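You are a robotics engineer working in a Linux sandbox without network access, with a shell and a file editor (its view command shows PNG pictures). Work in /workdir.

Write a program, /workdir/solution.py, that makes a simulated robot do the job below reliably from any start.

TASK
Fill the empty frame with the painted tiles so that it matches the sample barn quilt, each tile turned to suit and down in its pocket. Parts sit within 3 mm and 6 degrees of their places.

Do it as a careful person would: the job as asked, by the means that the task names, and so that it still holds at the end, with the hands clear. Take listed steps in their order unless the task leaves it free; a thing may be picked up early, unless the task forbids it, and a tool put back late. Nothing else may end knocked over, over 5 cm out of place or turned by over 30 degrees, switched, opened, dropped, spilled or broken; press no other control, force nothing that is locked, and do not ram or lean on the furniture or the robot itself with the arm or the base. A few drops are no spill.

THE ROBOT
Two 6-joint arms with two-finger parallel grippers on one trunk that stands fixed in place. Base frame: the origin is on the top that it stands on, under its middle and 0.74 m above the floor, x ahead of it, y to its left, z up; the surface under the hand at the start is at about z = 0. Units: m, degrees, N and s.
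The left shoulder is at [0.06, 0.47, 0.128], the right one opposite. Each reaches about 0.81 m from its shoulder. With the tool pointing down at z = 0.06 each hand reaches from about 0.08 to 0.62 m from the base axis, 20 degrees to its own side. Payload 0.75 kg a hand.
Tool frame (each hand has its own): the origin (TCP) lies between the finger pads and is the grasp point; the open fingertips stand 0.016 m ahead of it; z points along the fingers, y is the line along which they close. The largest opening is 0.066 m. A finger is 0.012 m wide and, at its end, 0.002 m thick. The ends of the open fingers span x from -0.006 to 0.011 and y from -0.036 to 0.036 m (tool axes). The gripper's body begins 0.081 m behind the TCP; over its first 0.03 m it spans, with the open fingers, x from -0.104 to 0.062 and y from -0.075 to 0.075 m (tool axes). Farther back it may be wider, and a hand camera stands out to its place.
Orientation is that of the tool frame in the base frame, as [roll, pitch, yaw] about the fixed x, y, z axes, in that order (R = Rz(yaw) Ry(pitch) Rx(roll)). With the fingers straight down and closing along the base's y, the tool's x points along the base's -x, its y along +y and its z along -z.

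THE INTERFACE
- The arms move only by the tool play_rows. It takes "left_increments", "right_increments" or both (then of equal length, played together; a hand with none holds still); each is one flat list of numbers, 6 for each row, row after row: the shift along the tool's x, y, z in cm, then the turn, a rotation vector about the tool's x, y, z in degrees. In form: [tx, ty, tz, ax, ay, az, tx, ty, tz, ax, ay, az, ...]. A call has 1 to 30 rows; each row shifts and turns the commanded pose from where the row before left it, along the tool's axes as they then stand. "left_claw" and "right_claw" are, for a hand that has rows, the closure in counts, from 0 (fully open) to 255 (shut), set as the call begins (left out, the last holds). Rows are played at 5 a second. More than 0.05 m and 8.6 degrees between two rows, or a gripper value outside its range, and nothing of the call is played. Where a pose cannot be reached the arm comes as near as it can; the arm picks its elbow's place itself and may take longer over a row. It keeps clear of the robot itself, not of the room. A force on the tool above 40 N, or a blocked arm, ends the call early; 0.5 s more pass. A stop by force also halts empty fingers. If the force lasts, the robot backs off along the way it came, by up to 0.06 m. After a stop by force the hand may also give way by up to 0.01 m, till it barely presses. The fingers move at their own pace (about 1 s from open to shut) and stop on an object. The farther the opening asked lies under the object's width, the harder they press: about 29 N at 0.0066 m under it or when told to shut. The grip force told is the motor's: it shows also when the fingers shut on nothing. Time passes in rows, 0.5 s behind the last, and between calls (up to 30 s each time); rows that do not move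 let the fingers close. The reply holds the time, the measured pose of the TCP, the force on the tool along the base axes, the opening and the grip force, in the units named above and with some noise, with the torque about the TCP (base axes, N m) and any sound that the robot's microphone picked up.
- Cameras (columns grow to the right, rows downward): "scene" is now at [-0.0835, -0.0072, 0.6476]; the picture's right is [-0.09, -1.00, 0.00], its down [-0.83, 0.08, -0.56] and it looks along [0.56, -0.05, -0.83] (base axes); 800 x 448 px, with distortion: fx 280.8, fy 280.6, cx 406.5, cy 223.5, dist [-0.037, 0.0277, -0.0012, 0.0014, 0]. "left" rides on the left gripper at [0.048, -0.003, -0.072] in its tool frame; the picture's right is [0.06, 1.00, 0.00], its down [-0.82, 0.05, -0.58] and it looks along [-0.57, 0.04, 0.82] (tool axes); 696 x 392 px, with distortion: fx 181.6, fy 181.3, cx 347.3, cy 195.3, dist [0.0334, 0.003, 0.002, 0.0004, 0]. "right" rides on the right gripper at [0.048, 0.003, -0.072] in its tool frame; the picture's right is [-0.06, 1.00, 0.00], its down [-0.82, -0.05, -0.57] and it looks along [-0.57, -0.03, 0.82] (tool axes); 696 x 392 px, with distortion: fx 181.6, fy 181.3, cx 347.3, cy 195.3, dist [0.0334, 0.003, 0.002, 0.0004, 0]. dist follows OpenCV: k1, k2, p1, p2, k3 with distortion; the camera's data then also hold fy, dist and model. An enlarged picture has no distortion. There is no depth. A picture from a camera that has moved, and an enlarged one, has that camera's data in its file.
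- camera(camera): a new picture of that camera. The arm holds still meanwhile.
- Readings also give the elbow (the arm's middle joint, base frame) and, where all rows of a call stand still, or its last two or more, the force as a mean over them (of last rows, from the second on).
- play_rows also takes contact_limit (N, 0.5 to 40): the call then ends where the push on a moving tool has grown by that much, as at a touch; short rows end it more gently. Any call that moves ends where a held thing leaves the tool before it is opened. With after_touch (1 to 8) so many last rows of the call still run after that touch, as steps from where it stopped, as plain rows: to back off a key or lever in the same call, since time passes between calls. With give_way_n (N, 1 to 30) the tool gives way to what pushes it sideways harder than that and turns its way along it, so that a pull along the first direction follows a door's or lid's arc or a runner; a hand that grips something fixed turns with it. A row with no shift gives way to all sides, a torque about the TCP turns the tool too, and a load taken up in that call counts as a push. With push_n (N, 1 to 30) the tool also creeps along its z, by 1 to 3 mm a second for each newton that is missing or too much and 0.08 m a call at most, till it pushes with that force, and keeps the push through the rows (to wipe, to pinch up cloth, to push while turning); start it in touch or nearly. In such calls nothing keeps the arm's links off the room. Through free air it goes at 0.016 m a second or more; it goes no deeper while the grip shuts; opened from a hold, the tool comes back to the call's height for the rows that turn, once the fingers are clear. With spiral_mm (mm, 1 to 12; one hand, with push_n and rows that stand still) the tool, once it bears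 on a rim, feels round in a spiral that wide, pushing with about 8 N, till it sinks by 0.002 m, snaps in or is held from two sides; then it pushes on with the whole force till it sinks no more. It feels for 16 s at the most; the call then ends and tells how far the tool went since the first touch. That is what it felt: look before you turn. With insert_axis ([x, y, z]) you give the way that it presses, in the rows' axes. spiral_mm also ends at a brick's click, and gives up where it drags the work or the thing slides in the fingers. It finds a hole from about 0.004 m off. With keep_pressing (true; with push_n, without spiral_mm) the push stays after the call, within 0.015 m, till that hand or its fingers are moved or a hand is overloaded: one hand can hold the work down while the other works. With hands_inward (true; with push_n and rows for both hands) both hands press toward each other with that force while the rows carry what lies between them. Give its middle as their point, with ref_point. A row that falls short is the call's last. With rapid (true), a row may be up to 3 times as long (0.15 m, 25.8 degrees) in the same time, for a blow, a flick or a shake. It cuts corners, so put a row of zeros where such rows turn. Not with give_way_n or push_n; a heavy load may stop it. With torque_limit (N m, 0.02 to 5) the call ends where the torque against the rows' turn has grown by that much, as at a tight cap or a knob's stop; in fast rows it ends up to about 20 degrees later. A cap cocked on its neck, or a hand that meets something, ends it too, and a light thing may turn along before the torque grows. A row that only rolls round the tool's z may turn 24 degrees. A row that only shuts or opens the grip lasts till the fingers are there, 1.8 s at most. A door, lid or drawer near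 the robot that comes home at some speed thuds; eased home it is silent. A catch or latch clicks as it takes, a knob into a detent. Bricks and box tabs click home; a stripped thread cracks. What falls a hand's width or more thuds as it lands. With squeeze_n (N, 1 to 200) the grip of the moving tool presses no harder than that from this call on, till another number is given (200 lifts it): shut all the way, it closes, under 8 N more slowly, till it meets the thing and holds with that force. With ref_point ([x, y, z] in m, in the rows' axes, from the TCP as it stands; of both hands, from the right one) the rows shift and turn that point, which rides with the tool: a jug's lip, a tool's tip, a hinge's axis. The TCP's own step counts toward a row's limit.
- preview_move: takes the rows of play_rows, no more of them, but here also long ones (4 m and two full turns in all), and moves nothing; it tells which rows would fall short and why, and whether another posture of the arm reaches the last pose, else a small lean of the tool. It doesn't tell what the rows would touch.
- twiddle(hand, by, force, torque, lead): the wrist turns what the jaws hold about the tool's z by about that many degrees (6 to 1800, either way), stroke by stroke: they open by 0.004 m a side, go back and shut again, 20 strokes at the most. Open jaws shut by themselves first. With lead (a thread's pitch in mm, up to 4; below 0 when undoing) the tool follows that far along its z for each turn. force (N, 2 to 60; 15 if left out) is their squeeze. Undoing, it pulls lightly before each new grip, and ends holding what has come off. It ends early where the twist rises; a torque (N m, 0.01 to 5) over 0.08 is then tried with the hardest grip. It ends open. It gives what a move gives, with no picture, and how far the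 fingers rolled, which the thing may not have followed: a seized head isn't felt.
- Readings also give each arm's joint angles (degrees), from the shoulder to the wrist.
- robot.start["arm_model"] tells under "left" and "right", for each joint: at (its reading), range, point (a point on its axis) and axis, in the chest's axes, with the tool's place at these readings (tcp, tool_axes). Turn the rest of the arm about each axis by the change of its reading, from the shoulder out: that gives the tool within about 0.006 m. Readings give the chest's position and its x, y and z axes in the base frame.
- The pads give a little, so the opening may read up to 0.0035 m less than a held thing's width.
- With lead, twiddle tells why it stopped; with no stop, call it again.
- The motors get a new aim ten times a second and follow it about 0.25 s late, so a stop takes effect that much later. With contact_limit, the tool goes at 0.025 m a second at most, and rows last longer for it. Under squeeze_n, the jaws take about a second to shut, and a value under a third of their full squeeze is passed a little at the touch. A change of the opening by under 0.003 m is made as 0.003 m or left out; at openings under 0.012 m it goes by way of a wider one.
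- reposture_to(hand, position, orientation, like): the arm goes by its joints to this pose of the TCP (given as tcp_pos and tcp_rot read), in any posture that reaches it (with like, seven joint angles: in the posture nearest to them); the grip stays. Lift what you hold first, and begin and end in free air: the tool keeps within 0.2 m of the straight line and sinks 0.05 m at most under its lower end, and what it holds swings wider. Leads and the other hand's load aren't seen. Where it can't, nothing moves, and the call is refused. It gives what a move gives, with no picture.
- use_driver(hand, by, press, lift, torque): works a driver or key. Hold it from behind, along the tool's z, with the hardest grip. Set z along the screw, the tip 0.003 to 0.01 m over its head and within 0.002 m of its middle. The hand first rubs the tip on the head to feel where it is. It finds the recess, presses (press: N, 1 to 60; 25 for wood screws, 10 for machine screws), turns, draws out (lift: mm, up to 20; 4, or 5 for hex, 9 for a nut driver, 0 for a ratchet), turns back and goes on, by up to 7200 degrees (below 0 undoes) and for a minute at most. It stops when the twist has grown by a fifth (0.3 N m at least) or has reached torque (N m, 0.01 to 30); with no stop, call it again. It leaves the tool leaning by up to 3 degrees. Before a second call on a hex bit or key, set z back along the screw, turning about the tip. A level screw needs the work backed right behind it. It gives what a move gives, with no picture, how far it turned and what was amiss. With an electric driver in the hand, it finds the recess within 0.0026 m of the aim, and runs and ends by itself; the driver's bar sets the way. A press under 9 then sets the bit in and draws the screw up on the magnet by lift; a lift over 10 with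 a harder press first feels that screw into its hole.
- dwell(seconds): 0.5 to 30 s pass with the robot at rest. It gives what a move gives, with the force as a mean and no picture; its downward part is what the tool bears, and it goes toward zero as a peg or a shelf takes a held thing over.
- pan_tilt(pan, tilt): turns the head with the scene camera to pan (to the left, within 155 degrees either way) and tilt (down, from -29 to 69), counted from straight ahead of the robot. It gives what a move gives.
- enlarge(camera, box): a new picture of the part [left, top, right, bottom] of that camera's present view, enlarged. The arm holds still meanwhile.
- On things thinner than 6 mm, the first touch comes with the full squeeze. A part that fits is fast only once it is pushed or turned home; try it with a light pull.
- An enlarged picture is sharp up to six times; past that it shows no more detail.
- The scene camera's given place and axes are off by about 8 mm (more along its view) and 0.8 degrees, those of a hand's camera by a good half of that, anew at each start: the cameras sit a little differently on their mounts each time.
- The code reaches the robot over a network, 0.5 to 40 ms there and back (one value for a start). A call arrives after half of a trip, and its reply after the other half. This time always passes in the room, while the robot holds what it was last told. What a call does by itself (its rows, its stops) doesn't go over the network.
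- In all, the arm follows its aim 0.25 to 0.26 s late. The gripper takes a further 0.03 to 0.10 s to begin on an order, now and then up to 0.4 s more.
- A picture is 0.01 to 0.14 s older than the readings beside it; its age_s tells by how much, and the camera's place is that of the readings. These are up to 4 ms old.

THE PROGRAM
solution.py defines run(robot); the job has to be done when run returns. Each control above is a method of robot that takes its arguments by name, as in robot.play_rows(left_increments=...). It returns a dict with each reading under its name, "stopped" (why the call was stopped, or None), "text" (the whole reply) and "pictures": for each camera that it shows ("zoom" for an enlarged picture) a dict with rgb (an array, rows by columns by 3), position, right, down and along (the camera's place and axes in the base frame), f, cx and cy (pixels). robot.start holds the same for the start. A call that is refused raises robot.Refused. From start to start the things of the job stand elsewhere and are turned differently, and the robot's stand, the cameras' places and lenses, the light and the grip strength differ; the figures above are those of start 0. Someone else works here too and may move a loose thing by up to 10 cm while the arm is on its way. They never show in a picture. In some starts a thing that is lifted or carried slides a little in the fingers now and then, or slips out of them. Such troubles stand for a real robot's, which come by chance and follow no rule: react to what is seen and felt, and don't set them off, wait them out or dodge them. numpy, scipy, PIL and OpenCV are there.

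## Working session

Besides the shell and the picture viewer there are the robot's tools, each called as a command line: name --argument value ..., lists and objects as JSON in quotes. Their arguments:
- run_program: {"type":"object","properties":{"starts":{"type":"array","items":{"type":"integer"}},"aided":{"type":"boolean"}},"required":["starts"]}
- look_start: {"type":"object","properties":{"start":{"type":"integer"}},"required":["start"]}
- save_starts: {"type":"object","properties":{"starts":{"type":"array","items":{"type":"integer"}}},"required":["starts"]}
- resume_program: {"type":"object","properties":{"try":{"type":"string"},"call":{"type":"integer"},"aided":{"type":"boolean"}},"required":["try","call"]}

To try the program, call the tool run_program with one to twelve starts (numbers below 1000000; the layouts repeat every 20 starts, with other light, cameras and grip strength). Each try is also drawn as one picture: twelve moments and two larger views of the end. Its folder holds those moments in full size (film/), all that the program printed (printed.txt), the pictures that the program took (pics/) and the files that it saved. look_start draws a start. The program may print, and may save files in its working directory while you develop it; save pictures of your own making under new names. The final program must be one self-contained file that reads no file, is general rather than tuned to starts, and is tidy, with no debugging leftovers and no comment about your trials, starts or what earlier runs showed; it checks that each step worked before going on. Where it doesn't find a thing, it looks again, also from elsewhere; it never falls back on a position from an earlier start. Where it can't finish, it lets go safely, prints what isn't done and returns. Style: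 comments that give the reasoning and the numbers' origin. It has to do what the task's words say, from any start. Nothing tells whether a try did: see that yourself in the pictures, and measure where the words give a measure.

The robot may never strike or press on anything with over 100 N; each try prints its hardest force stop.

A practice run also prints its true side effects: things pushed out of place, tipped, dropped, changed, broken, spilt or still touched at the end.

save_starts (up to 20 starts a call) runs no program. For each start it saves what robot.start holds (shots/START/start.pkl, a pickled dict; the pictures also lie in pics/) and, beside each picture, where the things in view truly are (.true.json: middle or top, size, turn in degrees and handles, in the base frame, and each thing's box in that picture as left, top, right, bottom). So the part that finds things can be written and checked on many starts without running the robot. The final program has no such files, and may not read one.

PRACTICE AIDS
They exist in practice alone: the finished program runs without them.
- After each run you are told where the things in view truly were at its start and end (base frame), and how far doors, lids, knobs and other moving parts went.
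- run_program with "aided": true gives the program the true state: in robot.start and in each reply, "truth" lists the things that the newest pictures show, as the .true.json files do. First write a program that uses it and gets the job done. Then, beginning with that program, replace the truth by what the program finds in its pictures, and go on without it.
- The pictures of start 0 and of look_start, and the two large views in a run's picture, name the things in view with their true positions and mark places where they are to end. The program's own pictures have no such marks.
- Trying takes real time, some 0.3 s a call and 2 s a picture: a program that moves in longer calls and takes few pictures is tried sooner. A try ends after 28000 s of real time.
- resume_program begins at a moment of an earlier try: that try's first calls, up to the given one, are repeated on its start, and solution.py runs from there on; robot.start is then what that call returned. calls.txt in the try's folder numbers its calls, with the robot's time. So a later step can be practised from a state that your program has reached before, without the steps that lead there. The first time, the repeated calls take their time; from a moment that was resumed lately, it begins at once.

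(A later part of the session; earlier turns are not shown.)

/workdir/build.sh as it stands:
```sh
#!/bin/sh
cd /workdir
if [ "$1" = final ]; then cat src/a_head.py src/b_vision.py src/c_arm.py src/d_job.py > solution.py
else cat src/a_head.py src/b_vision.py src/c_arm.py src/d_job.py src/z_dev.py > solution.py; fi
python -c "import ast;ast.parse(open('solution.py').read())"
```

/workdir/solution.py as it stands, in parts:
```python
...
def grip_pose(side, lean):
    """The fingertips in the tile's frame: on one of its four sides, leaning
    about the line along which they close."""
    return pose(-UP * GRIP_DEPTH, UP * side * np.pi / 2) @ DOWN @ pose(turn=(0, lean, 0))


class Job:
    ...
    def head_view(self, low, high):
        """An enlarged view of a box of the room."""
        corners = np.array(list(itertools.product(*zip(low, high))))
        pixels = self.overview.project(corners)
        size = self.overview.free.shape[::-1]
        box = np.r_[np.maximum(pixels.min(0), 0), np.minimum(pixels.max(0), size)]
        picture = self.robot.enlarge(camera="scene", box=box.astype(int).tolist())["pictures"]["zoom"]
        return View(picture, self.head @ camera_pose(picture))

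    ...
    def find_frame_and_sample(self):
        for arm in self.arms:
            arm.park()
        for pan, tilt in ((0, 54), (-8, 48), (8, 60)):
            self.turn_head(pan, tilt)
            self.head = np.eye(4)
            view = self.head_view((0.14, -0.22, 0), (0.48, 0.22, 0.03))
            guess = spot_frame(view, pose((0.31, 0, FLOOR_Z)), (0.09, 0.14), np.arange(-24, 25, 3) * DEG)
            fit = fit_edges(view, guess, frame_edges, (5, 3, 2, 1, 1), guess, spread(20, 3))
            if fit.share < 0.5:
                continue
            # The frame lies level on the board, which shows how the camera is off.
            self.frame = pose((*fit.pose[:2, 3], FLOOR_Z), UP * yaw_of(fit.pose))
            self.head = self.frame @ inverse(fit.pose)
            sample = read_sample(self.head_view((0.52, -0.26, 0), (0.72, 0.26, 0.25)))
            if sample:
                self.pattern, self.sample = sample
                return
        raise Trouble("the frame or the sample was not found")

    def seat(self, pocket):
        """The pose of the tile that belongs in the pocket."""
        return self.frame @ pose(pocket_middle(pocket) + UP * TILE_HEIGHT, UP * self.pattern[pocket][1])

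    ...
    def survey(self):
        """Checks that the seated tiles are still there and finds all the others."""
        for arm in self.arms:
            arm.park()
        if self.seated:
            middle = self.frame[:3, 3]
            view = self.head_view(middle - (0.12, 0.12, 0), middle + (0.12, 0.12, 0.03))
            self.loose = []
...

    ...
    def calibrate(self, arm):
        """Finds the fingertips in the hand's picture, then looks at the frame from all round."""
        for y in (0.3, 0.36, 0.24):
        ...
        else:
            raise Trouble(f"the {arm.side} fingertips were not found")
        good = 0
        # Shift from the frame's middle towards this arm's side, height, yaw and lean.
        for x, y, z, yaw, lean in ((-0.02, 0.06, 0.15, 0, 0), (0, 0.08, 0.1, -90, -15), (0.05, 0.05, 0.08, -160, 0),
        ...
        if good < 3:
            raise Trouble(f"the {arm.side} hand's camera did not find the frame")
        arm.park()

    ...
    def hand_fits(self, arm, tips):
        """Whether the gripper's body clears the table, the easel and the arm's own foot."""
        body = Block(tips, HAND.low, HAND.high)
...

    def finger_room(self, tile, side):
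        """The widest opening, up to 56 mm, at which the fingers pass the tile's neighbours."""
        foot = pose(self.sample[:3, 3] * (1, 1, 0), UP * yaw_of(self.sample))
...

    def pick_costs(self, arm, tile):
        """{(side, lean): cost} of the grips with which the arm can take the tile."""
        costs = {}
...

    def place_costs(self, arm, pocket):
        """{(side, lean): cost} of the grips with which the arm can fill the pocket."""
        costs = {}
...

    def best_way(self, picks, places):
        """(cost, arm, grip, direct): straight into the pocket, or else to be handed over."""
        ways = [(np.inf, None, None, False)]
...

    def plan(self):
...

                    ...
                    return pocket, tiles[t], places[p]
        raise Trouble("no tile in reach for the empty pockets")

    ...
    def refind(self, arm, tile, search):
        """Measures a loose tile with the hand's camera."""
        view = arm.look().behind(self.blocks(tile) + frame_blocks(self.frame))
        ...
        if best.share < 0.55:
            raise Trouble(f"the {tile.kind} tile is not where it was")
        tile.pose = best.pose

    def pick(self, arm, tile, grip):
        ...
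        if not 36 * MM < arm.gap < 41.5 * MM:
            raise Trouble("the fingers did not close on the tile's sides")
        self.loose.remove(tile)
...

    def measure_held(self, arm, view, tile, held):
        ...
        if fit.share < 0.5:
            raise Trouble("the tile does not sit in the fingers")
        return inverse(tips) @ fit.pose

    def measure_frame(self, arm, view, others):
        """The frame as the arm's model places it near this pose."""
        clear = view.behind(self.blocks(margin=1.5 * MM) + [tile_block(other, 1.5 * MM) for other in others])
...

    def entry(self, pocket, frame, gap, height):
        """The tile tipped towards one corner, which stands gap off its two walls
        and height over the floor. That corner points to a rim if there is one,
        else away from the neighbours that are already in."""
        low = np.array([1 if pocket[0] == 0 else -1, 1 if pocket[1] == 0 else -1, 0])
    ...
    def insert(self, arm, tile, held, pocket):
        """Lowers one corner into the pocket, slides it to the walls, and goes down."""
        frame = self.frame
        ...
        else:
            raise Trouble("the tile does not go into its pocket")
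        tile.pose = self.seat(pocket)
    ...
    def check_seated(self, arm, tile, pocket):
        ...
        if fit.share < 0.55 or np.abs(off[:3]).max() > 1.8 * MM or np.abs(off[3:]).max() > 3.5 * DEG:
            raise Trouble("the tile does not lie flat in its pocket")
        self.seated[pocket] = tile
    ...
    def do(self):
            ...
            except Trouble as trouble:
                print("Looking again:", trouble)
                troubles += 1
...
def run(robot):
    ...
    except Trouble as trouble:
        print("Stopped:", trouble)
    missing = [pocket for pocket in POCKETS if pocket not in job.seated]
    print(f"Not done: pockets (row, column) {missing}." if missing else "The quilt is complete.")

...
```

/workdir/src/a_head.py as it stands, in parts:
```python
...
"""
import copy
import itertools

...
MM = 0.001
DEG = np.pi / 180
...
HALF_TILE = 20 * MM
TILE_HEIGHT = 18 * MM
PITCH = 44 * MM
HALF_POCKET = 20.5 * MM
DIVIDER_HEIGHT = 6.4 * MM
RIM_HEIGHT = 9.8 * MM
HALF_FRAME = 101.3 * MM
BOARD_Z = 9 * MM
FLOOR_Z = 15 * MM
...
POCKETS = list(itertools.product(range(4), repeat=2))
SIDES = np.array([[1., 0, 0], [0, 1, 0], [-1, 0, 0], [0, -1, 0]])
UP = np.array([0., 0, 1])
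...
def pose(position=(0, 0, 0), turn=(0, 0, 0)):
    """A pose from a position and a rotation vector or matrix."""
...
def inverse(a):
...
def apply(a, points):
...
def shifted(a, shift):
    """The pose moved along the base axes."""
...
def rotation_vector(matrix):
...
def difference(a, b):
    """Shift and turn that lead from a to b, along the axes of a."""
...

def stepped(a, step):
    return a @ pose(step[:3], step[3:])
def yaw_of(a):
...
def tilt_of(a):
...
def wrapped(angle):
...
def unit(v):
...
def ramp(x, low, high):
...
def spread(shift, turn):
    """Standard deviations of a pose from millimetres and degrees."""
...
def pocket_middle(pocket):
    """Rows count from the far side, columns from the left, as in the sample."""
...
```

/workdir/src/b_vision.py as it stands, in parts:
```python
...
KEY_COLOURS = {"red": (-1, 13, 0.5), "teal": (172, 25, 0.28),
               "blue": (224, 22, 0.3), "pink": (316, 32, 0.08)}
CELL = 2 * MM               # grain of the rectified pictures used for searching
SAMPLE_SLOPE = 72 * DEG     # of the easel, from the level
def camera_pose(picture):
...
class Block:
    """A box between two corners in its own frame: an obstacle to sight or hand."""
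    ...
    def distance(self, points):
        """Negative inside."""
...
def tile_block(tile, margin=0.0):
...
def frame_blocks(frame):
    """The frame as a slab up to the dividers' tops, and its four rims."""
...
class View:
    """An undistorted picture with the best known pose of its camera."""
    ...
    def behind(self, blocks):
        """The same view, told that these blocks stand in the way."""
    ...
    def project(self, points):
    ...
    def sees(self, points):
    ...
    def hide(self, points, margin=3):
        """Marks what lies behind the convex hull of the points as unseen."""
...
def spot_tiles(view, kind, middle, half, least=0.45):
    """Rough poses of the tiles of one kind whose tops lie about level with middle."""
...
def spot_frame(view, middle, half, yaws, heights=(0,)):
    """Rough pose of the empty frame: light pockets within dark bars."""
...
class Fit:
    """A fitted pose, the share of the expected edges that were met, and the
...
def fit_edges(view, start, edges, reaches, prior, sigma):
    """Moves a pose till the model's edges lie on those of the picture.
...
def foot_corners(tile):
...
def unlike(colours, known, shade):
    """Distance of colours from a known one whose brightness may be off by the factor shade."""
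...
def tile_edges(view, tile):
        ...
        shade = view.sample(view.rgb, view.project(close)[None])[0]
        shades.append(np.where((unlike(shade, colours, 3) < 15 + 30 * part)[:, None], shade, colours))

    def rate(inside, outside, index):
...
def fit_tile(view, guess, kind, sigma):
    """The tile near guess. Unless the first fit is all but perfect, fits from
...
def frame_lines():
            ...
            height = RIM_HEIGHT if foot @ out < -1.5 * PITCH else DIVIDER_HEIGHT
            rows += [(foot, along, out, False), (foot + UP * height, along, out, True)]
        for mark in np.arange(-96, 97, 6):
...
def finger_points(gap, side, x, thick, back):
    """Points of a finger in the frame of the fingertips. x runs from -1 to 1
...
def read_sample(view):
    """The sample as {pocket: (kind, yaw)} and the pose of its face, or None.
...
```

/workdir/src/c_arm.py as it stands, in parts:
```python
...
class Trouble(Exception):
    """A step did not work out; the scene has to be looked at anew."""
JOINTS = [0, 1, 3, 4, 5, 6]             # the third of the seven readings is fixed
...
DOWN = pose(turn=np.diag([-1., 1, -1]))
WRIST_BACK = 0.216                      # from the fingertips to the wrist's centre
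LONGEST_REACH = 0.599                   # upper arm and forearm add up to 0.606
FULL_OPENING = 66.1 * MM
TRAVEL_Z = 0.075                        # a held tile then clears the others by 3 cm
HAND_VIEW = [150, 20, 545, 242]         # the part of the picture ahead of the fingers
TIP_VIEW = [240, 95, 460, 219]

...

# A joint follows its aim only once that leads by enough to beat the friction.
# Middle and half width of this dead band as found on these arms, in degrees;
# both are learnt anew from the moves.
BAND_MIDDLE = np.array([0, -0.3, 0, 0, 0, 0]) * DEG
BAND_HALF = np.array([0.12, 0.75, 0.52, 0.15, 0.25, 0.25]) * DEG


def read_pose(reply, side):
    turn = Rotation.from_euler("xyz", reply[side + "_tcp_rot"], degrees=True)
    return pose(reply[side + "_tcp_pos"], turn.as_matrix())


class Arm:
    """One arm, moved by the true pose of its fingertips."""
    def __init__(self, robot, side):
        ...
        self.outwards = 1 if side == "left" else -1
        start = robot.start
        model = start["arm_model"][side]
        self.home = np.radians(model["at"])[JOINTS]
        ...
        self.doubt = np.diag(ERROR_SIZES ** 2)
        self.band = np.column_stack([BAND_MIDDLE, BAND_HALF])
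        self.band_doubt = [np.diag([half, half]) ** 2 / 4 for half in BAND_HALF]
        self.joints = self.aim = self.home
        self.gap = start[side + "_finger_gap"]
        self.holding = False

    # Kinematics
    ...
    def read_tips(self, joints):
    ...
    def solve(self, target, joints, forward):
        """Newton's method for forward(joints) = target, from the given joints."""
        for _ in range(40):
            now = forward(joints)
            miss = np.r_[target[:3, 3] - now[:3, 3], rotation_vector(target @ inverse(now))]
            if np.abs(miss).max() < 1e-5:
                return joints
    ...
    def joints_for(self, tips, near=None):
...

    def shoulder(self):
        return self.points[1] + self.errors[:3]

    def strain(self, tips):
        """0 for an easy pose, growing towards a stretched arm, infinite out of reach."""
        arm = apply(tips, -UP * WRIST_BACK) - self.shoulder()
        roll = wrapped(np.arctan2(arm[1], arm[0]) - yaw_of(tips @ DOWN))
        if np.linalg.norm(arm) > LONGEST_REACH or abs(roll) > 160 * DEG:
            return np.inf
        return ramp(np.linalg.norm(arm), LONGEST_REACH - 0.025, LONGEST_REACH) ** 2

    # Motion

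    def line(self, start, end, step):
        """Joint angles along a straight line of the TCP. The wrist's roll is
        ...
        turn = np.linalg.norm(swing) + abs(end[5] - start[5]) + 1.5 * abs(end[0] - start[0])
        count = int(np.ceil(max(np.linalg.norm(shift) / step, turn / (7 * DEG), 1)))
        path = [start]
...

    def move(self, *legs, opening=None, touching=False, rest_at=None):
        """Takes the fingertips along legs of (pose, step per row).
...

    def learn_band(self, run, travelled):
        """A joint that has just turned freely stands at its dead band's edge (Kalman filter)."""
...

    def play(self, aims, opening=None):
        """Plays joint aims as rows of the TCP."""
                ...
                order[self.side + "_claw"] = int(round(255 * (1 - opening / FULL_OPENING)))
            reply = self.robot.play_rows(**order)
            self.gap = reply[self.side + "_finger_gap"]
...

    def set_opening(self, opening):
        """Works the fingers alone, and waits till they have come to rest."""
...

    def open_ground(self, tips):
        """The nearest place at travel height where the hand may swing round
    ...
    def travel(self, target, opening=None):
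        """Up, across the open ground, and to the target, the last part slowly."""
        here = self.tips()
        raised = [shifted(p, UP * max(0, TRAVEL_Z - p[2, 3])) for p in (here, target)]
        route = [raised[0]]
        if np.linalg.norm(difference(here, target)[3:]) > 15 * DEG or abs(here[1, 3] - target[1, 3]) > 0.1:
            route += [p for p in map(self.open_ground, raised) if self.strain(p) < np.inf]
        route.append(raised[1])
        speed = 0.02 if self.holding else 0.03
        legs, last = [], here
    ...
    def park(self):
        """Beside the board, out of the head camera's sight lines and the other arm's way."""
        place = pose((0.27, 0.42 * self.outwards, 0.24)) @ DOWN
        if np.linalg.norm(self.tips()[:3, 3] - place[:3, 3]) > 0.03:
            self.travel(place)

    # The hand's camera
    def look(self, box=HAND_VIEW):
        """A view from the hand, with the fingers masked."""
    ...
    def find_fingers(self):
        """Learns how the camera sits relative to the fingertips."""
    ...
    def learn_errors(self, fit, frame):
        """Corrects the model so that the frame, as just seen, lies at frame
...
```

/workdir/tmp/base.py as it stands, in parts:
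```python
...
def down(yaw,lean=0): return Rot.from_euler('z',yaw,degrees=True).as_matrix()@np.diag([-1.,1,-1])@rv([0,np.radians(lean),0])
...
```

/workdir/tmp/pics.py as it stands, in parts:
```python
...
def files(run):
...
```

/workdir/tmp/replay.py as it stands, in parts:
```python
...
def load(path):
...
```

View /workdir/tmp/a.png

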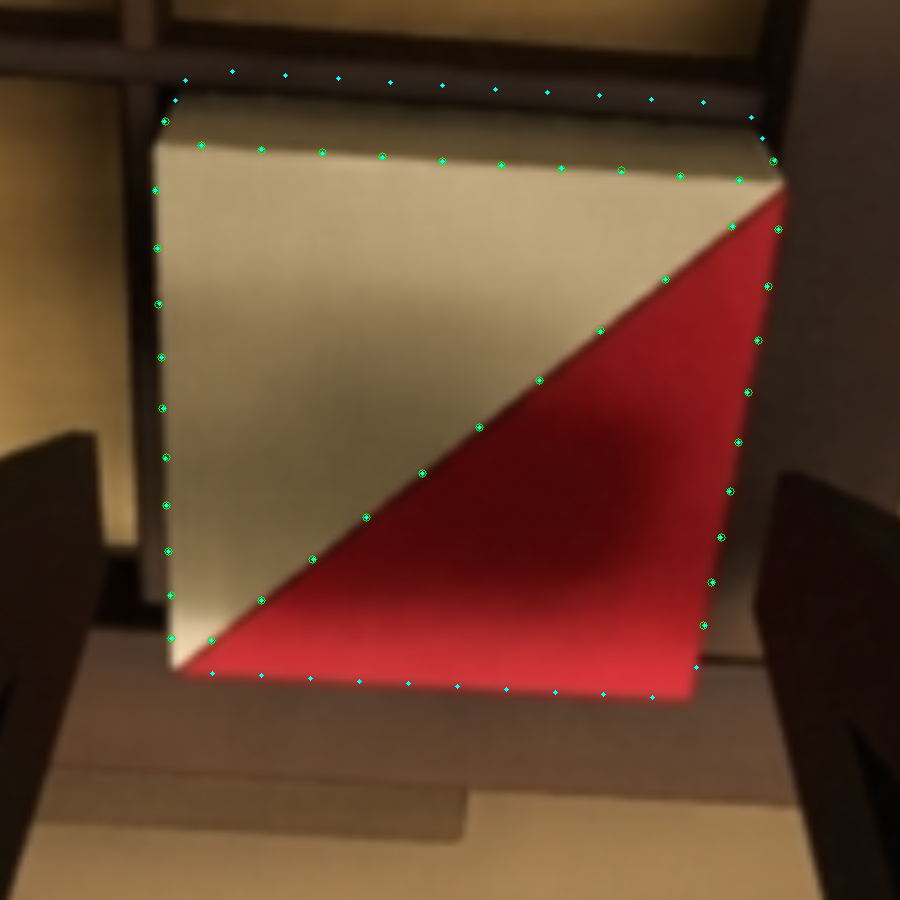

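```bash
cd /workdir && python - <<'E'
s=open('src/b_vision.py').read()
s=s.replace('''        shades.append(np.where((unlike(shade, colours, 3) < 15 + 30 * part)[:, None], shade, colours))
''','''        same_paint = np.minimum(unlike(shade, colours, 3), unlike(colours, shade, 3)) < 15 + 30 * part
        shades.append(np.where((same_paint & view.sees(close))[:, None], shade, colours))
''')
s=s.replace('''            rows += [(foot, along, out, False), (foot''','''            rows += [(foot + UP * WALL_FOOT, along, out, False), (foot''')
open('src/b_vision.py','w').write(s)
s=open('src/a_head.py').read()
s=s.replace('''DIVIDER_HEIGHT = 6.4 * MM
RIM_HEIGHT = 9.8 * MM
''','''DIVIDER_HEIGHT = 8.1 * MM
RIM_HEIGHT = 11.5 * MM
WALL_FOOT = 1.7 * MM        # where the dark walls seem to begin, over a seated tile's foot
''')
open('src/a_head.py','w').write(s)

s=open('src/c_arm.py').read()
a=s.index("# A joint follows its aim"); b=s.index("def read_pose")
s=s[:a]+'''# A joint follows its aim only once that leads by enough to beat the friction.
# Middle and half width of this dead band, fitted to free moves of these arms;
# two parts grow with gravity's lever about the joint (per metre).
SAG = np.array([0, 2.5, 1.3, 0, 0, 0]) * DEG
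FRICTION = np.array([0.13, 0, 0.42, 0.08, 0.2, 0.18]) * DEG
LOAD_FRICTION = np.array([0, 1.6, 0, 0, 0, 0]) * DEG
# How much middles and half widths differ from arm to arm, and from move to move.
BAND_SIZES = np.array([0.06, 0.2, 0.15, 0.06, 0.1, 0.06, 0.04, 0.15, 0.1, 0.05, 0.06, 0.05]) * DEG
BAND_NOISE = np.array([0.05, 0.12, 0.1, 0.07, 0.07, 0.1]) * DEG


'''+s[b:]
s=s.replace("TRAVEL_Z = 0.075                        # a held tile then clears the others by 3 cm","TRAVEL_Z = 0.07                         # a held tile then clears the others by 25 mm")
s=s.replace('''        self.band = np.column_stack([BAND_MIDDLE, BAND_HALF])
        self.band_doubt = [np.diag([half, half]) ** 2 / 4 for half in BAND_HALF]
        self.joints = self.aim = self.home
        self.gap = start[side + "_finger_gap"]
        self.holding = False
''','''        self.band_errors = np.zeros(len(BAND_SIZES))
        self.band_doubt = np.diag(BAND_SIZES ** 2)
        self.joints = self.aim = self.home
        self.aim_known = False
        self.gap = start[side + "_finger_gap"]
        self.tile = self.held = None    # the tile in the fingers, and its pose seen from their tips
''')
s=s.replace('''    def shoulder(self):''','''    def spare_shoulder(self, tips, joints):
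        """Joint angles for a short step that leave the shoulder where it is, if
        pitching the hand by a degree or two is enough for that.

        The shoulder's dead band is as wide as 15 mm at the hand and its upper
        edge is unsteady, so turning it round spoils the height.
        """
        usual, spared = self.joints_for(tips, joints), joints
        for _ in range(5):
            slope = self.tcp(spared)[1]
            slope[:3, 1] = 0        # stands for a pitch about the hand itself
            step = np.linalg.solve(slope, twist(self.tips(spared), tips))
            pitch, step[1] = abs(step[1]), 0
            spared = spared + np.clip(step, -0.2, 0.2)
        rises = usual[1] < joints[1]
        return spared if pitch < (2 if rises else 0.8) * DEG and np.abs(step).max() < 1e-3 else usual

    def shoulder(self):''')
s=s.replace('''            now = forward(joints)
            miss = np.r_[target[:3, 3] - now[:3, 3], rotation_vector(target @ inverse(now))]
''','''            miss = twist(forward(joints), target)
''')
s=s.replace("turn / (7 * DEG)","turn / (8 * DEG)")
a=s.index("    def move(self"); b=s.index("    def play(self")
s=s[:a]+'''    def band(self, joints):
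        """Middle and half width of each joint's dead band."""
        levers = self.tcp(joints)[1][2]
        half = FRICTION + LOAD_FRICTION * np.abs(levers) + self.band_errors[6:]
        return SAG * levers + self.band_errors[:6], np.maximum(half, 0.03 * DEG)

    def move(self, *legs, opening=None, fine=False, touching=False):
        """Takes the fingertips along legs of (pose, step per row).

        Each joint's aim is led by its dead band in the way that it has to
        turn, and a row of its own takes up the band where a leg begins. In
        fine moves no joint turns round within a leg.
        """
        aims, joints = [], self.joints
        middle, half = self.band(joints)
        edge = np.clip((self.aim - joints - middle) / half, -1, 1)
        run = np.zeros(6)       # how far each joint has gone in its latest direction
        for target, step in legs:
            if fine:
                count = int(np.linalg.norm(twist(self.tips(joints), target)[:3]) / step) + 1
                path = np.linspace(joints, self.spare_shoulder(target, joints), count + 1)[1:]
            else:
                path = self.line(joints, self.joints_for(target, joints), step)
            for index, following in enumerate(path):
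                change = following - joints
                wanted = np.where(np.abs(change) > 0.03 * DEG / len(path), np.sign(change), edge)
                if index == 0 and np.any(np.abs(wanted - edge) > 1):
                    aims.append(joints + middle + wanted * half)
                run = np.where(run * change > 0, run, 0) + change
                joints, edge = following, wanted
                middle, half = self.band(joints)
                aims.append(joints + middle + edge * half)
        began = self.joints
        self.play(aims + [aims[-1]], opening)
        if self.aim_known and not touching:
            turned = (np.abs(run) > 0.1 * DEG) & (edge * (self.joints - began) > 0.05 * DEG)
            self.learn_band(joints - self.joints, edge, turned if fine else np.abs(run) > 0.3 * DEG,
                            0.15 if fine else 0.5)

    def learn_band(self, shortfall, edge, turned, drift):
        """A joint that has just turned freely stands at its dead band's edge (Kalman filter)."""
        self.band_doubt += np.diag((drift * BAND_SIZES * np.repeat([1, 0.3], 6)) ** 2)
        # The robot keeps to the aimed direction of the hand only within some 0.15 degrees.
        swivel = np.linalg.inv(self.tcp(self.joints)[1])[:, 3:] * 0.15 * DEG
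        noise = np.diag(np.where(turned, BAND_NOISE, 100) ** 2) + swivel @ swivel.T
        slope = np.hstack([np.eye(6), np.diag(edge)])
        gain = self.band_doubt @ slope.T @ np.linalg.inv(slope @ self.band_doubt @ slope.T + noise)
        self.band_errors += np.clip(gain @ (shortfall * turned), -2 * BAND_SIZES, 2 * BAND_SIZES)
        self.band_doubt -= gain @ slope @ self.band_doubt

    def read(self, reply):
        """The pose is read more finely than the joints, so these are worked out from it."""
        self.gap = reply[self.side + "_finger_gap"]
        self.joints = self.solve(read_pose(reply, self.side),
                                 np.radians(reply[self.side + "_joint angles"])[JOINTS], self.read_tips)
        if reply["stopped"] or "out of reach" in reply["text"]:
            self.aim, self.aim_known = self.joints + self.band(self.joints)[0], False
            raise Trouble(f"the {self.side} arm stopped: {reply['stopped'] or 'out of reach'}")

'''+s[b:]
a=s.index("            reply = self.robot.play_rows(**order)"); b=s.index("    def open_ground")
s=s[:a]+'''            self.read(self.robot.play_rows(**order))
        self.aim = aims[-1]

    def reposture(self, tips):
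        """Rows only shift an aim that the robot does not tell; this names it outright."""
        aim = self.joints_for(tips)
        tcp = self.read_tips(aim)
        self.read(self.robot.reposture_to(
            hand=self.side, position=tcp[:3, 3].tolist(), like=np.insert(aim / DEG, 2, 0).tolist(),
            orientation=Rotation.from_matrix(tcp[:3, :3]).as_euler("xyz", degrees=True).tolist()))
        self.aim, self.aim_known = aim, True

    def regain_aim(self):
        """After a stop: straight up into free air, and there a new aim."""
        if not self.aim_known:
            here = self.tips()
            while True:
                high = shifted(here, UP * max(0.01, 0.1 - here[2, 3]))
                if self.reach(high) < LONGEST_REACH:
                    break
                here = shifted(here, 5 * MM * unit((self.shoulder() - here[:3, 3]) * (1, 1, 0)))
            self.move((shifted(self.tips(), UP * 0.01), 3 * MM), (high, 0.01))
            self.reposture(high)

    def set_opening(self, opening):
        """Works the fingers alone, and waits till they have come to rest."""
        for _ in range(3):
            before = self.gap
            self.play([self.aim] * 3, opening)
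            if abs(self.gap - opening) < MM or abs(self.gap - before) < 0.3 * MM or (opening == 0 and self.grips()):
                break

    def grips(self):
        """Whether the opening is that of a held tile; the pads give by up to 3.5 mm."""
        return 2 * HALF_TILE - 4 * MM < self.gap < 2 * HALF_TILE + 0.8 * MM

'''+s[b:]
s=s.replace('''    def strain(self, tips):
        """0 for an easy pose, growing towards a stretched arm, infinite out of reach."""
        arm = apply(tips, -UP * WRIST_BACK) - self.shoulder()
        roll = wrapped(np.arctan2(arm[1], arm[0]) - yaw_of(tips @ DOWN))
        if np.linalg.norm(arm) > LONGEST_REACH or abs(roll) > 160 * DEG:
            return np.inf
        return ramp(np.linalg.norm(arm), LONGEST_REACH - 0.025, LONGEST_REACH) ** 2
''','''    def reach(self, tips):
        """From the shoulder to the wrist."""
        return np.linalg.norm(apply(tips, -UP * WRIST_BACK) - self.shoulder())

    def strain(self, tips):
        """0 for an easy pose, growing towards a stretched arm, infinite out of reach."""
        x, y, _ = apply(tips, -UP * WRIST_BACK) - self.shoulder()
        roll = wrapped(np.arctan2(y, x) - yaw_of(tips @ DOWN))
        if self.reach(tips) > LONGEST_REACH or abs(roll) > 160 * DEG:
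            return np.inf
        return ramp(self.reach(tips), LONGEST_REACH - 0.025, LONGEST_REACH) ** 2
''')
s=s.replace("speed = 0.02 if self.holding else 0.03","speed = 0.025 if self.tile else 0.04")
s=s.replace('''        place = pose((0.27, 0.42 * self.outwards, 0.24)) @ DOWN
        if np.linalg.norm(self.tips()[:3, 3] - place[:3, 3]) > 0.03:
            self.travel(place)
''','''        if np.linalg.norm(self.tips()[:3, 3] - self.parking[:3, 3]) > 0.04:
            self.travel(self.parking)
''').replace('''        """Beside the board, out of the head camera's sight lines and the other arm's way."""
''','')
s=s.replace('''        start = robot.start
        model''','''        # Beside the board, out of the head camera's sight lines and the other arm's way.
        self.parking = pose((0.27, 0.42 * self.outwards, 0.24)) @ DOWN
        start = robot.start
        model''')
open('src/c_arm.py','w').write(s)
s=open('src/a_head.py').read()
s=s.replace('''def stepped(a, step):''','''def twist(a, b):
    """Shift and turn that lead from a to b, along the base axes."""
    return np.r_[b[:3, 3] - a[:3, 3], rotation_vector(b @ inverse(a))]


def stepped(a, step):''')
open('src/a_head.py','w').write(s)
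E
cat > src/d_job.py <<'E'

# ------------------------------------------------------------------- the job

GRIP_DEPTH = 6 * MM     # deeper, a finger would meet the rim or jam between two tiles
RELEASE_OPENING = 43 * MM
ENTRY_TILT = 3 * DEG    # puts one corner 2 mm under the next two
ENTRY_GAP = 2.1 * MM    # between that corner and its walls: three times the arm's scatter
LEANS = np.array([0, 10, -10, 20, -20, 30, -30]) * DEG
HAND = Block(np.eye(4), (-0.104, -0.075, -0.2), (0.075, 0.075, -0.085))     # from the fingertips
HAND_CORNERS = np.array(list(itertools.product(*zip(HAND.low, HAND.high))))
HANDOVER_COST = 5       # against about 1 for a stretched arm, a leaning hand or a tight gap
MOST_STEPS = 70         # the job takes some twenty, handovers included
MOST_SETBACKS = 8       # in a row


class Tile:
    def __init__(self, kind, placed):
        self.kind, self.pose = kind, placed


def grip_pose(side, lean):
    """The fingertips in the tile's frame: on one of its four sides, leaning
    about the line along which they close."""
    return pose(-UP * GRIP_DEPTH, UP * side * np.pi / 2) @ DOWN @ pose(turn=(0, lean, 0))


def at_travel_height(tips):
    return shifted(tips, UP * max(0, TRAVEL_Z - tips[2, 3]))


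def near_any(placed, tiles, distance=0.012):
    return any(np.linalg.norm(tile.pose[:2, 3] - placed[:2, 3]) < distance for tile in tiles)


class Job:
    def __init__(self, robot):
        self.robot = robot
        self.arms = [Arm(robot, "left"), Arm(robot, "right")]
        self.head = np.eye(4)   # how the head camera is off its stated seat
        self.overview = self.frame = self.pattern = self.sample = None
        self.loose = []
        self.seated = {}
        self.failures = []      # (place, arm, what) of attempts that did not work
        self.surveyed = False   # nothing has been touched since the last survey

    # The head camera

    def head_view(self, low, high):
        """An enlarged view of a box of the room."""
        corners = np.array(list(itertools.product(*zip(low, high))))
        pixels = self.overview.project(corners)
        size = self.overview.free.shape[::-1]
        box = np.r_[np.maximum(pixels.min(0), 0), np.minimum(pixels.max(0), size)]
        picture = self.robot.enlarge(camera="scene", box=box.astype(int).tolist())["pictures"]["zoom"]
        return View(picture, camera_pose(picture) @ self.head)

    def find_frame_and_sample(self):
        for pan, tilt in ((0, 54), (-8, 48), (8, 60), (5, 50)):
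            self.robot.pan_tilt(pan=pan, tilt=tilt)
            picture = self.robot.camera(camera="scene")["pictures"]["scene"]
            self.overview, self.head = View(picture, camera_pose(picture)), np.eye(4)
            view = self.head_view((0.14, -0.22, 0), (0.48, 0.22, 0.03))
            guess = spot_frame(view, pose((0.31, 0, FLOOR_Z)), (0.09, 0.14), np.arange(-24, 25, 3) * DEG)
            fit = fit_edges(view, guess, frame_edges, (5, 3, 2, 1, 1), guess, spread(20, 3))
            if fit.share < 0.5:
                continue
            # The frame lies level on the board, which shows how the camera is off.
            self.frame = pose((*fit.pose[:2, 3], FLOOR_Z), UP * yaw_of(fit.pose))
            self.head = inverse(view.camera) @ self.frame @ inverse(fit.pose) @ view.camera
            sample = read_sample(self.head_view((0.52, -0.26, 0), (0.72, 0.26, 0.25)))
            if sample:
                self.pattern, self.sample = sample
                return
        raise Trouble("the frame or the sample was not found")

    def seat(self, pocket, frame=None):
        """The pose of the tile that belongs in the pocket."""
        frame = self.frame if frame is None else frame
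        return frame @ pose(pocket_middle(pocket) + UP * TILE_HEIGHT, UP * self.pattern[pocket][1])

    def tiles(self):
        return self.loose + list(self.seated.values())

    def blocks(self, but=None, margin=0.0):
        return [tile_block(tile.pose, margin) for tile in self.tiles() if tile is not but]

    def missing_kinds(self):
        wanted = [kind for kind, _ in self.pattern.values()]
        known = [tile.kind for tile in self.tiles()]
        return [kind for kind in KEY_COLOURS if known.count(kind) < wanted.count(kind)]

    def add_tiles(self, view, middle, half):
        """Adds the loose tiles that the view shows in a patch round middle."""
        view.hide(apply(self.sample, (SIDES + np.roll(SIDES, 1, 0)) * 2.1 * PITCH))
        view = view.behind(self.blocks() + frame_blocks(self.frame))
        found = []
        for kind in self.missing_kinds():
            for guess in spot_tiles(view, kind, (*middle, BOARD_Z + TILE_HEIGHT), half):
                if not near_any(guess, self.tiles()):
                    fit = fit_tile(view, guess, kind, spread((10, 10, 8), 15))
                    found.append((fit.share, Tile(kind, fit.pose)))
        for share, tile in sorted(found, key=lambda entry: -entry[0]):
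            if share > 0.6 and not near_any(tile.pose, self.tiles()):
                self.loose.append(tile)

    def survey(self):
        """Checks that the seated tiles are still there and finds all the others."""
        for arm in self.arms:
            arm.park()
        self.loose = []
        if self.seated:
            middle = self.frame[:3, 3]
            view = self.head_view(middle - (0.12, 0.12, 0), middle + (0.12, 0.12, 0.03))
            for pocket, tile in list(self.seated.items()):
                clear = view.behind(self.blocks(tile) + frame_blocks(self.frame))
                fit = fit_tile(clear, tile.pose, tile.kind, spread((3, 3, 1), 5))
                off = difference(tile.pose, fit.pose)
                if fit.share < 0.6 or np.linalg.norm(off[:2]) > 2.5 * MM or np.abs(off[3:]).max() > 4 * DEG:
                    del self.seated[pocket]
                    if fit.share > 0.6:
                        self.loose.append(Tile(tile.kind, fit.pose))
        for side in (1, -1):
            if self.missing_kinds():
                self.add_tiles(self.head_view((0.07, -0.04 * side, 0), (0.62, 0.58 * side, 0.03)),
                               (0.34, 0.28 * side), (0.27, 0.3))
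        # What the head does not see, the hands look for from above.
        for arm in self.arms:
            for x, y in ((0.36, 0.46), (0.47, 0.27), (0.42, 0.08), (0.27, 0.04), (0.25, 0.24)):
                if self.missing_kinds():
                    arm.travel(pose((x, y * arm.outwards, 0.12)) @ DOWN, FULL_OPENING)
                    self.add_tiles(arm.look(WIDE_VIEW), (x, y * arm.outwards), (0.16, 0.16))
            arm.park()
        self.surveyed = True

    # Calibration

    def calibrate(self, arm):
        """Finds the fingertips in the hand's picture, then looks at the frame from all round."""
        for y, z in ((0.3, 0.16), (0.36, 0.12), (0.24, 0.2), (0.5, 0.1)):
            arm.travel(pose((0.3, y * arm.outwards, z)) @ DOWN, FULL_OPENING)
            if arm.find_fingers():
                break
        else:
            raise Trouble(f"the {arm.side} fingertips were not found")
        good = 0
        # Shift from the frame's middle towards this arm's side, height, yaw and lean.
        for x, y, z, yaw, lean in ((-0.02, 0.06, 0.15, 0, 0), (0, 0.08, 0.1, -90, -15), (0.05, 0.05, 0.08, -160, 0),
                                   (-0.05, 0.03, 0.07, 60, 12), (-0.04, 0.07, 0.06, -30, 0),
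                                   (-0.04, 0.05, 0.13, -45, 0), (0, 0.06, 0.12, -120, 0)):
            place = np.r_[self.frame[0, 3] + x, self.frame[1, 3] + y * arm.outwards, z]
            target = pose(place, UP * yaw * DEG * arm.outwards) @ DOWN @ pose(turn=(0, lean * DEG, 0))
            arm.travel(arm.drawn_in(target))
            view = arm.look()
            near = 0.05 if good == 0 else 0.018
            guess = spot_frame(view, self.frame, (near, near), yaw_of(self.frame) + np.arange(-8, 9, 2) * DEG,
                               np.arange(-2, 3) * near / 4)
            fit = fit_edges(view, guess, frame_edges, (7, 5, 3, 2, 1, 1), guess, spread(15, 4))
            if fit.share > 0.55 and fit.count > 60:
                arm.learn_errors(fit, self.frame)
                good += 1
            if good == 4:
                break
        if good < 3:
            raise Trouble(f"the {arm.side} hand's camera did not find the frame")
        arm.park()

    # Planning

    def failed(self, placed, arm, what):
        return sum(np.linalg.norm(place - placed[:2, 3]) < 0.015 and (who, did) == (arm, what)
                   for place, who, did in self.failures)

    def hand_fits(self, arm, tips):
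        """Whether the gripper's body clears the table, the easel and the arm's own foot."""
        body = Block(tips, HAND.low, HAND.high)
        easel = apply(self.sample, [(x, y, 0) for x in np.arange(-0.1, 0.12, 0.03)
                                    for y in np.arange(-0.1, 0.11, 0.04)])
        column = [(*arm.shoulder()[:2], z) for z in (0.05, 0.1, 0.15, 0.2)]
        return (apply(tips, HAND_CORNERS)[:, 2].min() > 0.042 and body.distance(easel).min() > 0.025
                and body.distance(column).min() > 0.07)

    def finger_room(self, tile, side):
        """The widest opening, up to 56 mm, at which the fingers pass the tile's neighbours."""
        foot = pose(self.sample[:3, 3] * (1, 1, 0), UP * yaw_of(self.sample))
        blocks = [tile_block(other.pose) for other in self.tiles() if other is not tile
                  and np.linalg.norm(other.pose[:3, 3] - tile.pose[:3, 3]) < 0.08]
        blocks += frame_blocks(self.frame) + [Block(foot, (-0.06, -0.115, 0), (0.1, 0.115, 0.05))]
        for opening in np.arange(56, 43, -2) * MM:
            points = np.vstack([finger_points(opening, end, *np.meshgrid((-1, 1), (0, 1), (0, GRIP_DEPTH, 0.02)))
                                .reshape(-1, 3) for end in (-1, 1)])
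            points = apply(tile.pose @ grip_pose(side, 0), points)
            if min(block.distance(points).min() for block in blocks) > 1.5 * MM:
                break
        return opening

    def pick_costs(self, arm, tile):
        """{(side, lean): cost} of the grips with which the arm can take the tile."""
        costs = {}
        if np.linalg.norm(tile.pose[:3, 3] - arm.shoulder()) > 0.75:
            return costs
        for side in range(4):
            tightness = (56 * MM - self.finger_room(tile, side)) / (6 * MM)
            for lean in LEANS:
                tips = tile.pose @ grip_pose(side, lean)
                cost = max(arm.strain(tips), arm.strain(at_travel_height(tips)))
                if cost < np.inf and tilt_of(tips) < 40 * DEG and self.hand_fits(arm, tips):
                    costs[side, lean] = (cost + tightness ** 2 + (lean / (20 * DEG)) ** 2
                                         + 2 * self.failed(tile.pose, arm, ("pick", side)))
        return costs

    def place_costs(self, arm, pocket):
        """{(side, lean): cost} of the grips with which the arm can fill the pocket."""
        costs = {}
        seat = self.seat(pocket)
        for side, lean in itertools.product(range(4), LEANS[:5]):
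            tips = self.entry(pocket, self.frame, ENTRY_GAP, 0) @ grip_pose(side, lean)
            cost = max(arm.strain(tips), arm.strain(at_travel_height(tips)))
            if cost < np.inf:
                beside = sum(near_any(shifted(seat, end * PITCH * tips[:3, 1]), self.seated.values())
                             for end in (-1, 1))
                costs[side, lean] = (cost + 0.5 * beside + (lean / (10 * DEG)) ** 2
                                     + 2 * self.failed(seat, arm, "insert"))
        return costs

    def best_way(self, picks, places):
        """(cost, arm, grip, direct): straight into the pocket, or else to be handed over."""
        ways = [(np.inf, None, None, False)]
        easiest = min([cost for arm in self.arms for cost in places[arm].values()], default=0)
        for arm in self.arms:
            for grip, cost in picks[arm].items():
                ways.append((cost + places[arm].get(grip, np.inf), arm, grip, True))
                ways.append((cost + HANDOVER_COST + easiest, arm, grip, False))
        return min(ways, key=lambda way: way[0])

    def plan(self):
        """The next pocket, its tile, and the best way to take it there.

        Pockets are filled row by row, so that one finger always has a free
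        side. Tiles are shared out so that few have to change hands.
        """
        empty = [pocket for pocket in POCKETS if pocket not in self.seated]
        for pocket in empty:
            kind = self.pattern[pocket][0]
            tiles = [tile for tile in self.loose if tile.kind == kind]
            pockets = [p for p in empty if self.pattern[p][0] == kind]
            picks = [{arm: self.pick_costs(arm, tile) for arm in self.arms} for tile in tiles]
            places = [{arm: self.place_costs(arm, p) for arm in self.arms} for p in pockets]
            # When tiles are short, the earlier pockets get them.
            costs = np.array([[min(self.best_way(a, b)[0] + 20 * k, 1000) for k, b in enumerate(places)]
                              for a in picks]).reshape(len(tiles), len(pockets))
            for t, p in zip(*linear_sum_assignment(costs)):
                if pockets[p] == pocket and costs[t, p] < 1000:
                    return pocket, tiles[t], self.best_way(picks[t], places[p])
        raise Trouble("no tile in reach for the empty pockets")

    def take_turn(self, arm):
        """Only one arm at a time works over the board."""
        for other in self.arms:
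            if other is not arm:
                other.park()

    # Taking and carrying

    def refind(self, arm, tile, search):
        """Measures a loose tile with the hand's camera."""
        view = arm.look().behind(self.blocks(tile) + frame_blocks(self.frame))
        guesses = [tile.pose]
        if search:
            for guess in spot_tiles(view, tile.kind, tile.pose[:3, 3], (0.025, 0.025)):
                turn = UP * wrapped(yaw_of(guess) - yaw_of(tile.pose))
                guesses.insert(0, pose(guess[:3, 3], pose(turn=turn)[:3, :3] @ tile.pose[:3, :3]))
        best = Fit(tile.pose, 0.0, 0, None)
        for guess in guesses:
            best = max(best, fit_tile(view, guess, tile.kind, spread(10, 12)), key=lambda fit: fit.share)
            if best.share > 0.85:
                break
        if best.share < 0.65 or abs(wrapped(yaw_of(best.pose) - yaw_of(tile.pose))) > 20 * DEG:
            raise Trouble(f"the {tile.kind} tile is not where it was")
        tile.pose = best.pose

    def pick(self, arm, tile, grip):
        """Looks from above, again from close by, and takes the tile."""
        hold = grip_pose(*grip)
        self.take_turn(arm)
        self.failures.append((tile.pose[:2, 3], arm, ("pick", grip[0])))
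        opening = self.finger_room(tile, grip[0])
        arm.travel(at_travel_height(tile.pose @ pose(UP * 0.03) @ hold if tile.pose[2, 3] > 0.04
                                    else tile.pose @ hold), opening)
        self.refind(arm, tile, search=True)
        arm.move((tile.pose @ pose(UP * (GRIP_DEPTH + 9 * MM)) @ hold, 7 * MM))
        self.refind(arm, tile, search=False)
        self.surveyed = False
        if opening < 50 * MM:
            arm.place(tile.pose @ pose(UP * (GRIP_DEPTH + 3 * MM)) @ hold, 2 * MM, 0.6 * MM)
        arm.move((tile.pose @ pose(UP * 0.5 * MM) @ hold, 3 * MM), fine=True)
        for _ in range(2):
            if (inverse(tile.pose) @ arm.tips())[2, 3] > 1.3 * MM - GRIP_DEPTH:
                arm.move((tile.pose @ hold, 1 * MM), fine=True, touching=True)
        if (inverse(tile.pose) @ arm.tips())[2, 3] > 2.5 * MM - GRIP_DEPTH:
            raise Trouble("the fingers did not get down beside the tile")
        slip = difference(inverse(hold), inverse(arm.tips()) @ tile.pose)
        # Closing centres the tile and squares it with the pads.
        arm.tile, arm.held = tile, inverse(hold) @ pose(slip[:3] * (1 - np.abs(hold[:3, 1]).round()))
        self.loose.remove(tile)
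        arm.set_opening(0)
        if not arm.grips():
            raise Trouble("the fingers did not close on the tile's sides")
        self.failures.pop()

    def measure_held(self, arm, view):
        """Measures the held tile, which may have slid or tipped between the pads."""
        tips = arm.tips()
        across = np.abs(arm.held[1, :3]).round()
        sigma = np.r_[5 * MM - 4.3 * MM * across, 1.5 * DEG + 8 * DEG * across]
        fit = fit_tile(view, tips @ arm.held, arm.tile.kind, sigma)
        for slide in (8 * MM, -8 * MM, 15 * MM, -15 * MM):
            if fit.share < 0.75:
                other = fit_tile(view, tips @ pose((slide, 0, 0)) @ arm.held, arm.tile.kind, 2 * sigma)
                fit = max(fit, other, key=lambda f: f.share)
        if fit.share < 0.6 or not arm.grips():
            raise Trouble("the tile does not sit in the fingers")
        arm.held = inverse(tips) @ fit.pose

    def let_go(self, arm, opening):
        arm.set_opening(opening)
        arm.tile = None
        here = arm.tips()
        arm.move((here @ pose(-UP * 8 * MM), 3 * MM), (arm.drawn_in(shifted(here, UP * 0.028), 0), 7 * MM),
                 touching=True)

    def set_down(self, arm):
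        """Lays the held tile on the table before the board, where both arms reach."""
        tile = arm.tile
        spots = [pose((self.frame[0, 3] - 0.172, y, TILE_HEIGHT))
                 for y in sorted(np.arange(-4, 5) * 0.03, key=lambda y: abs(y - 0.01 * arm.outwards))]
        spot = max(spots, key=lambda spot: min([0.07] + [np.linalg.norm(spot[:2, 3] - other.pose[:2, 3])
                                                         for other in self.loose]))
        options = [spot @ pose(turn=UP * yaw) for yaw in np.arange(0, 360, 15) * DEG]
        spot = min(options, key=lambda option: arm.strain(shifted(option, UP * 0.06) @ inverse(arm.held))
                   + 0.1 * abs(wrapped(yaw_of(option @ inverse(arm.held) @ DOWN))))
        arm.travel(shifted(spot, UP * 0.012) @ inverse(arm.held))
        with contextlib.suppress(Trouble):      # it has to be put down even so
            self.measure_held(arm, arm.look())
        # The table is known by the hand's staying behind its aim.
        for depth in (5, 10, 15):
            arm.move((shifted(spot, -UP * depth * MM) @ inverse(arm.held), 2.5 * MM), fine=True, touching=True)
            if (arm.tips() @ arm.held)[2, 3] > spot[2, 3] - (depth - 3) * MM:
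                break
        tile.pose = arm.tips() @ arm.held
        arm.play([arm.joints + arm.band(arm.joints)[0]])
        self.loose.append(tile)
        self.let_go(arm, 52 * MM)

    # Seating

    def measure_frame(self, view, tile_pose):
        """The frame as the arm's model places it near this pose."""
        clear = view.behind(self.blocks(margin=1.5 * MM) + [tile_block(tile_pose, 1.5 * MM)])
        return fit_edges(clear, self.frame, frame_edges, (3, 2, 1, 0.7), self.frame, spread(1.0, 0.35))

    def entry(self, pocket, frame, gap, height):
        """The tile tipped towards one corner, which stands gap off its two walls
        and height over the floor. That corner points to a rim if there is one,
        else away from the neighbours that are already in."""
        low = np.array([1 if pocket[0] == 0 else -1, 1 if pocket[1] == 0 else -1, 0])
        corner = pocket_middle(pocket) + low * (HALF_POCKET - gap) + UP * height
        return (frame @ pose(corner, ENTRY_TILT * np.cross(UP, low))
                @ pose(UP * TILE_HEIGHT - low * HALF_TILE, UP * self.pattern[pocket][1]))

    def insert(self, arm, pocket):
        """Lowers one corner into the pocket, slides it to the walls, and goes down."""
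        tile, frame = arm.tile, self.frame

        def tips_at(gap, height):
            return self.entry(pocket, frame, gap, height) @ inverse(arm.held)

        over = TILE_HEIGHT + 10 * MM
        self.failures.append((self.seat(pocket)[:2, 3], arm, "insert"))
        arm.travel(tips_at(ENTRY_GAP, over))
        for attempt in range(3):
            view = arm.look()
            self.measure_held(arm, view)
            fit = self.measure_frame(view, arm.tips() @ arm.held)
            in_hand = inverse(arm.tips()) @ fit.pose
            if fit.count > 25:
                arm.learn_errors(fit, self.frame)
            frame = arm.tips() @ in_hand
            arm.place(tips_at(ENTRY_GAP, TILE_HEIGHT + 3 * MM), 3 * MM, 1.2 * MM)
            arm.place(tips_at(ENTRY_GAP, RIM_HEIGHT + 2 * MM), 2.5 * MM, 0.9 * MM)
            # The tipped tile meets the dividers with its low corner 6 mm up. The
            # aim goes beyond the walls by twice the arm's scatter, more on a retry.
            beyond = -(1.3 + 0.6 * attempt) * MM
            arm.move((tips_at(ENTRY_GAP, 4.7 * MM), 2 * MM), (tips_at(beyond, 4.2 * MM), 1.2 * MM),
                     (tips_at(beyond / 2, 1.5 * MM), 1.5 * MM), (tips_at(0.5 * MM, -1.5 * MM), 2 * MM),
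                     fine=True, touching=True)
            self.measure_held(arm, arm.look().behind(self.blocks() + frame_blocks(frame)))
            heights = apply(inverse(frame), foot_corners(arm.tips() @ arm.held))[:, 2]
            if heights.max() < DIVIDER_HEIGHT - 1.5 * MM or (attempt == 2 and heights.min() < DIVIDER_HEIGHT):
                break
            arm.move((shifted(arm.tips(), UP * (over - heights.min())), 4 * MM), touching=True)
        else:
            raise Trouble("the tile does not go into its pocket")
        tile.pose = arm.tips() @ arm.held
        self.let_go(arm, RELEASE_OPENING)
        self.settle(arm, tile, pocket)
        self.failures.pop()

    def settle(self, arm, tile, pocket):
        """Checks that the tile lies flat in its pocket, and rubs it home if not."""
        for attempt in range(4):
            view = arm.look()
            frame = self.measure_frame(view, tile.pose).pose
            seat = self.seat(pocket, frame)
            view = view.behind(self.blocks(tile) + frame_blocks(frame))
            fit = fit_tile(view, seat, tile.kind, spread(5, 8))
            if fit.share < 0.85:
                fit = max(fit, fit_tile(view, tile.pose, tile.kind, spread(5, 8)), key=lambda f: f.share)
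            off = difference(seat, fit.pose)
            if fit.share < 0.6 or np.abs(off[:2]).max() > 0.01 or abs(off[5]) > 15 * DEG:
                break
            # The pocket leaves 0.5 mm of play; a tile that sticks stands 3 mm high and 8 degrees askew.
            if np.abs(off[:3]).max() < 1.6 * MM and np.abs(off[3:]).max() < 3.5 * DEG:
                tile.pose = self.seat(pocket)
                self.seated[pocket] = tile
                return
            tile.pose = fit.pose
            if attempt < 3:
                self.rub_home(arm, tile, seat)
        raise Trouble("the tile does not lie flat in its pocket")

    def rub_home(self, arm, tile, seat):
        """Presses on the tile's high side, drags it over its pocket and circles there."""
        self.surveyed = False
        normal = tile.pose[:3, 2]
        hand = pose(turn=arm.tips()[:3, :3])
        high = -7 * MM * normal * (1, 1, 0) / max(np.linalg.norm(normal[:2]), 3 * DEG)
        touch = shifted(hand, tile.pose[:3, 3] + high)
        turn = pose(turn=UP * wrapped(yaw_of(seat) - yaw_of(tile.pose)))
        # 4 mm beyond the touch, the soft arm presses with some 4 N.
        home = shifted(turn @ hand, seat[:3, 3] + high - UP * 3 * MM)
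        circle = [(shifted(home, 2.5 * MM * np.array([np.cos(a), np.sin(a), 0])), 1.5 * MM)
                  for a in np.arange(7) * np.pi / 3]
        arm.move((shifted(touch, UP * 9 * MM), 4 * MM), opening=14 * MM)
        arm.move((shifted(touch, -UP * 3 * MM), 2.5 * MM), (home, 1.5 * MM), *circle, (home, 1.5 * MM),
                 fine=True, touching=True)
        arm.move((shifted(home, UP * 0.025), 5 * MM), touching=True)
        arm.set_opening(50 * MM)

    def inspect(self, tile, pocket):
        """Has the nearer hand settle a tile that the head saw at its own pocket."""
        above = [(arm, shifted(self.seat(pocket) @ grip_pose(side, lean), UP * 0.028))
                 for arm in self.arms for side in range(4) for lean in LEANS[:3]]
        arm, tips = min(above, key=lambda way: way[0].strain(at_travel_height(way[1])) + 10 * tilt_of(way[1]))
        self.take_turn(arm)
        self.failures.append((self.seat(pocket)[:2, 3], None, "settle"))
        self.loose.remove(tile)
        arm.travel(tips, 50 * MM)
        self.settle(arm, tile, pocket)
        self.failures.pop()

    def own_pocket(self, tile):
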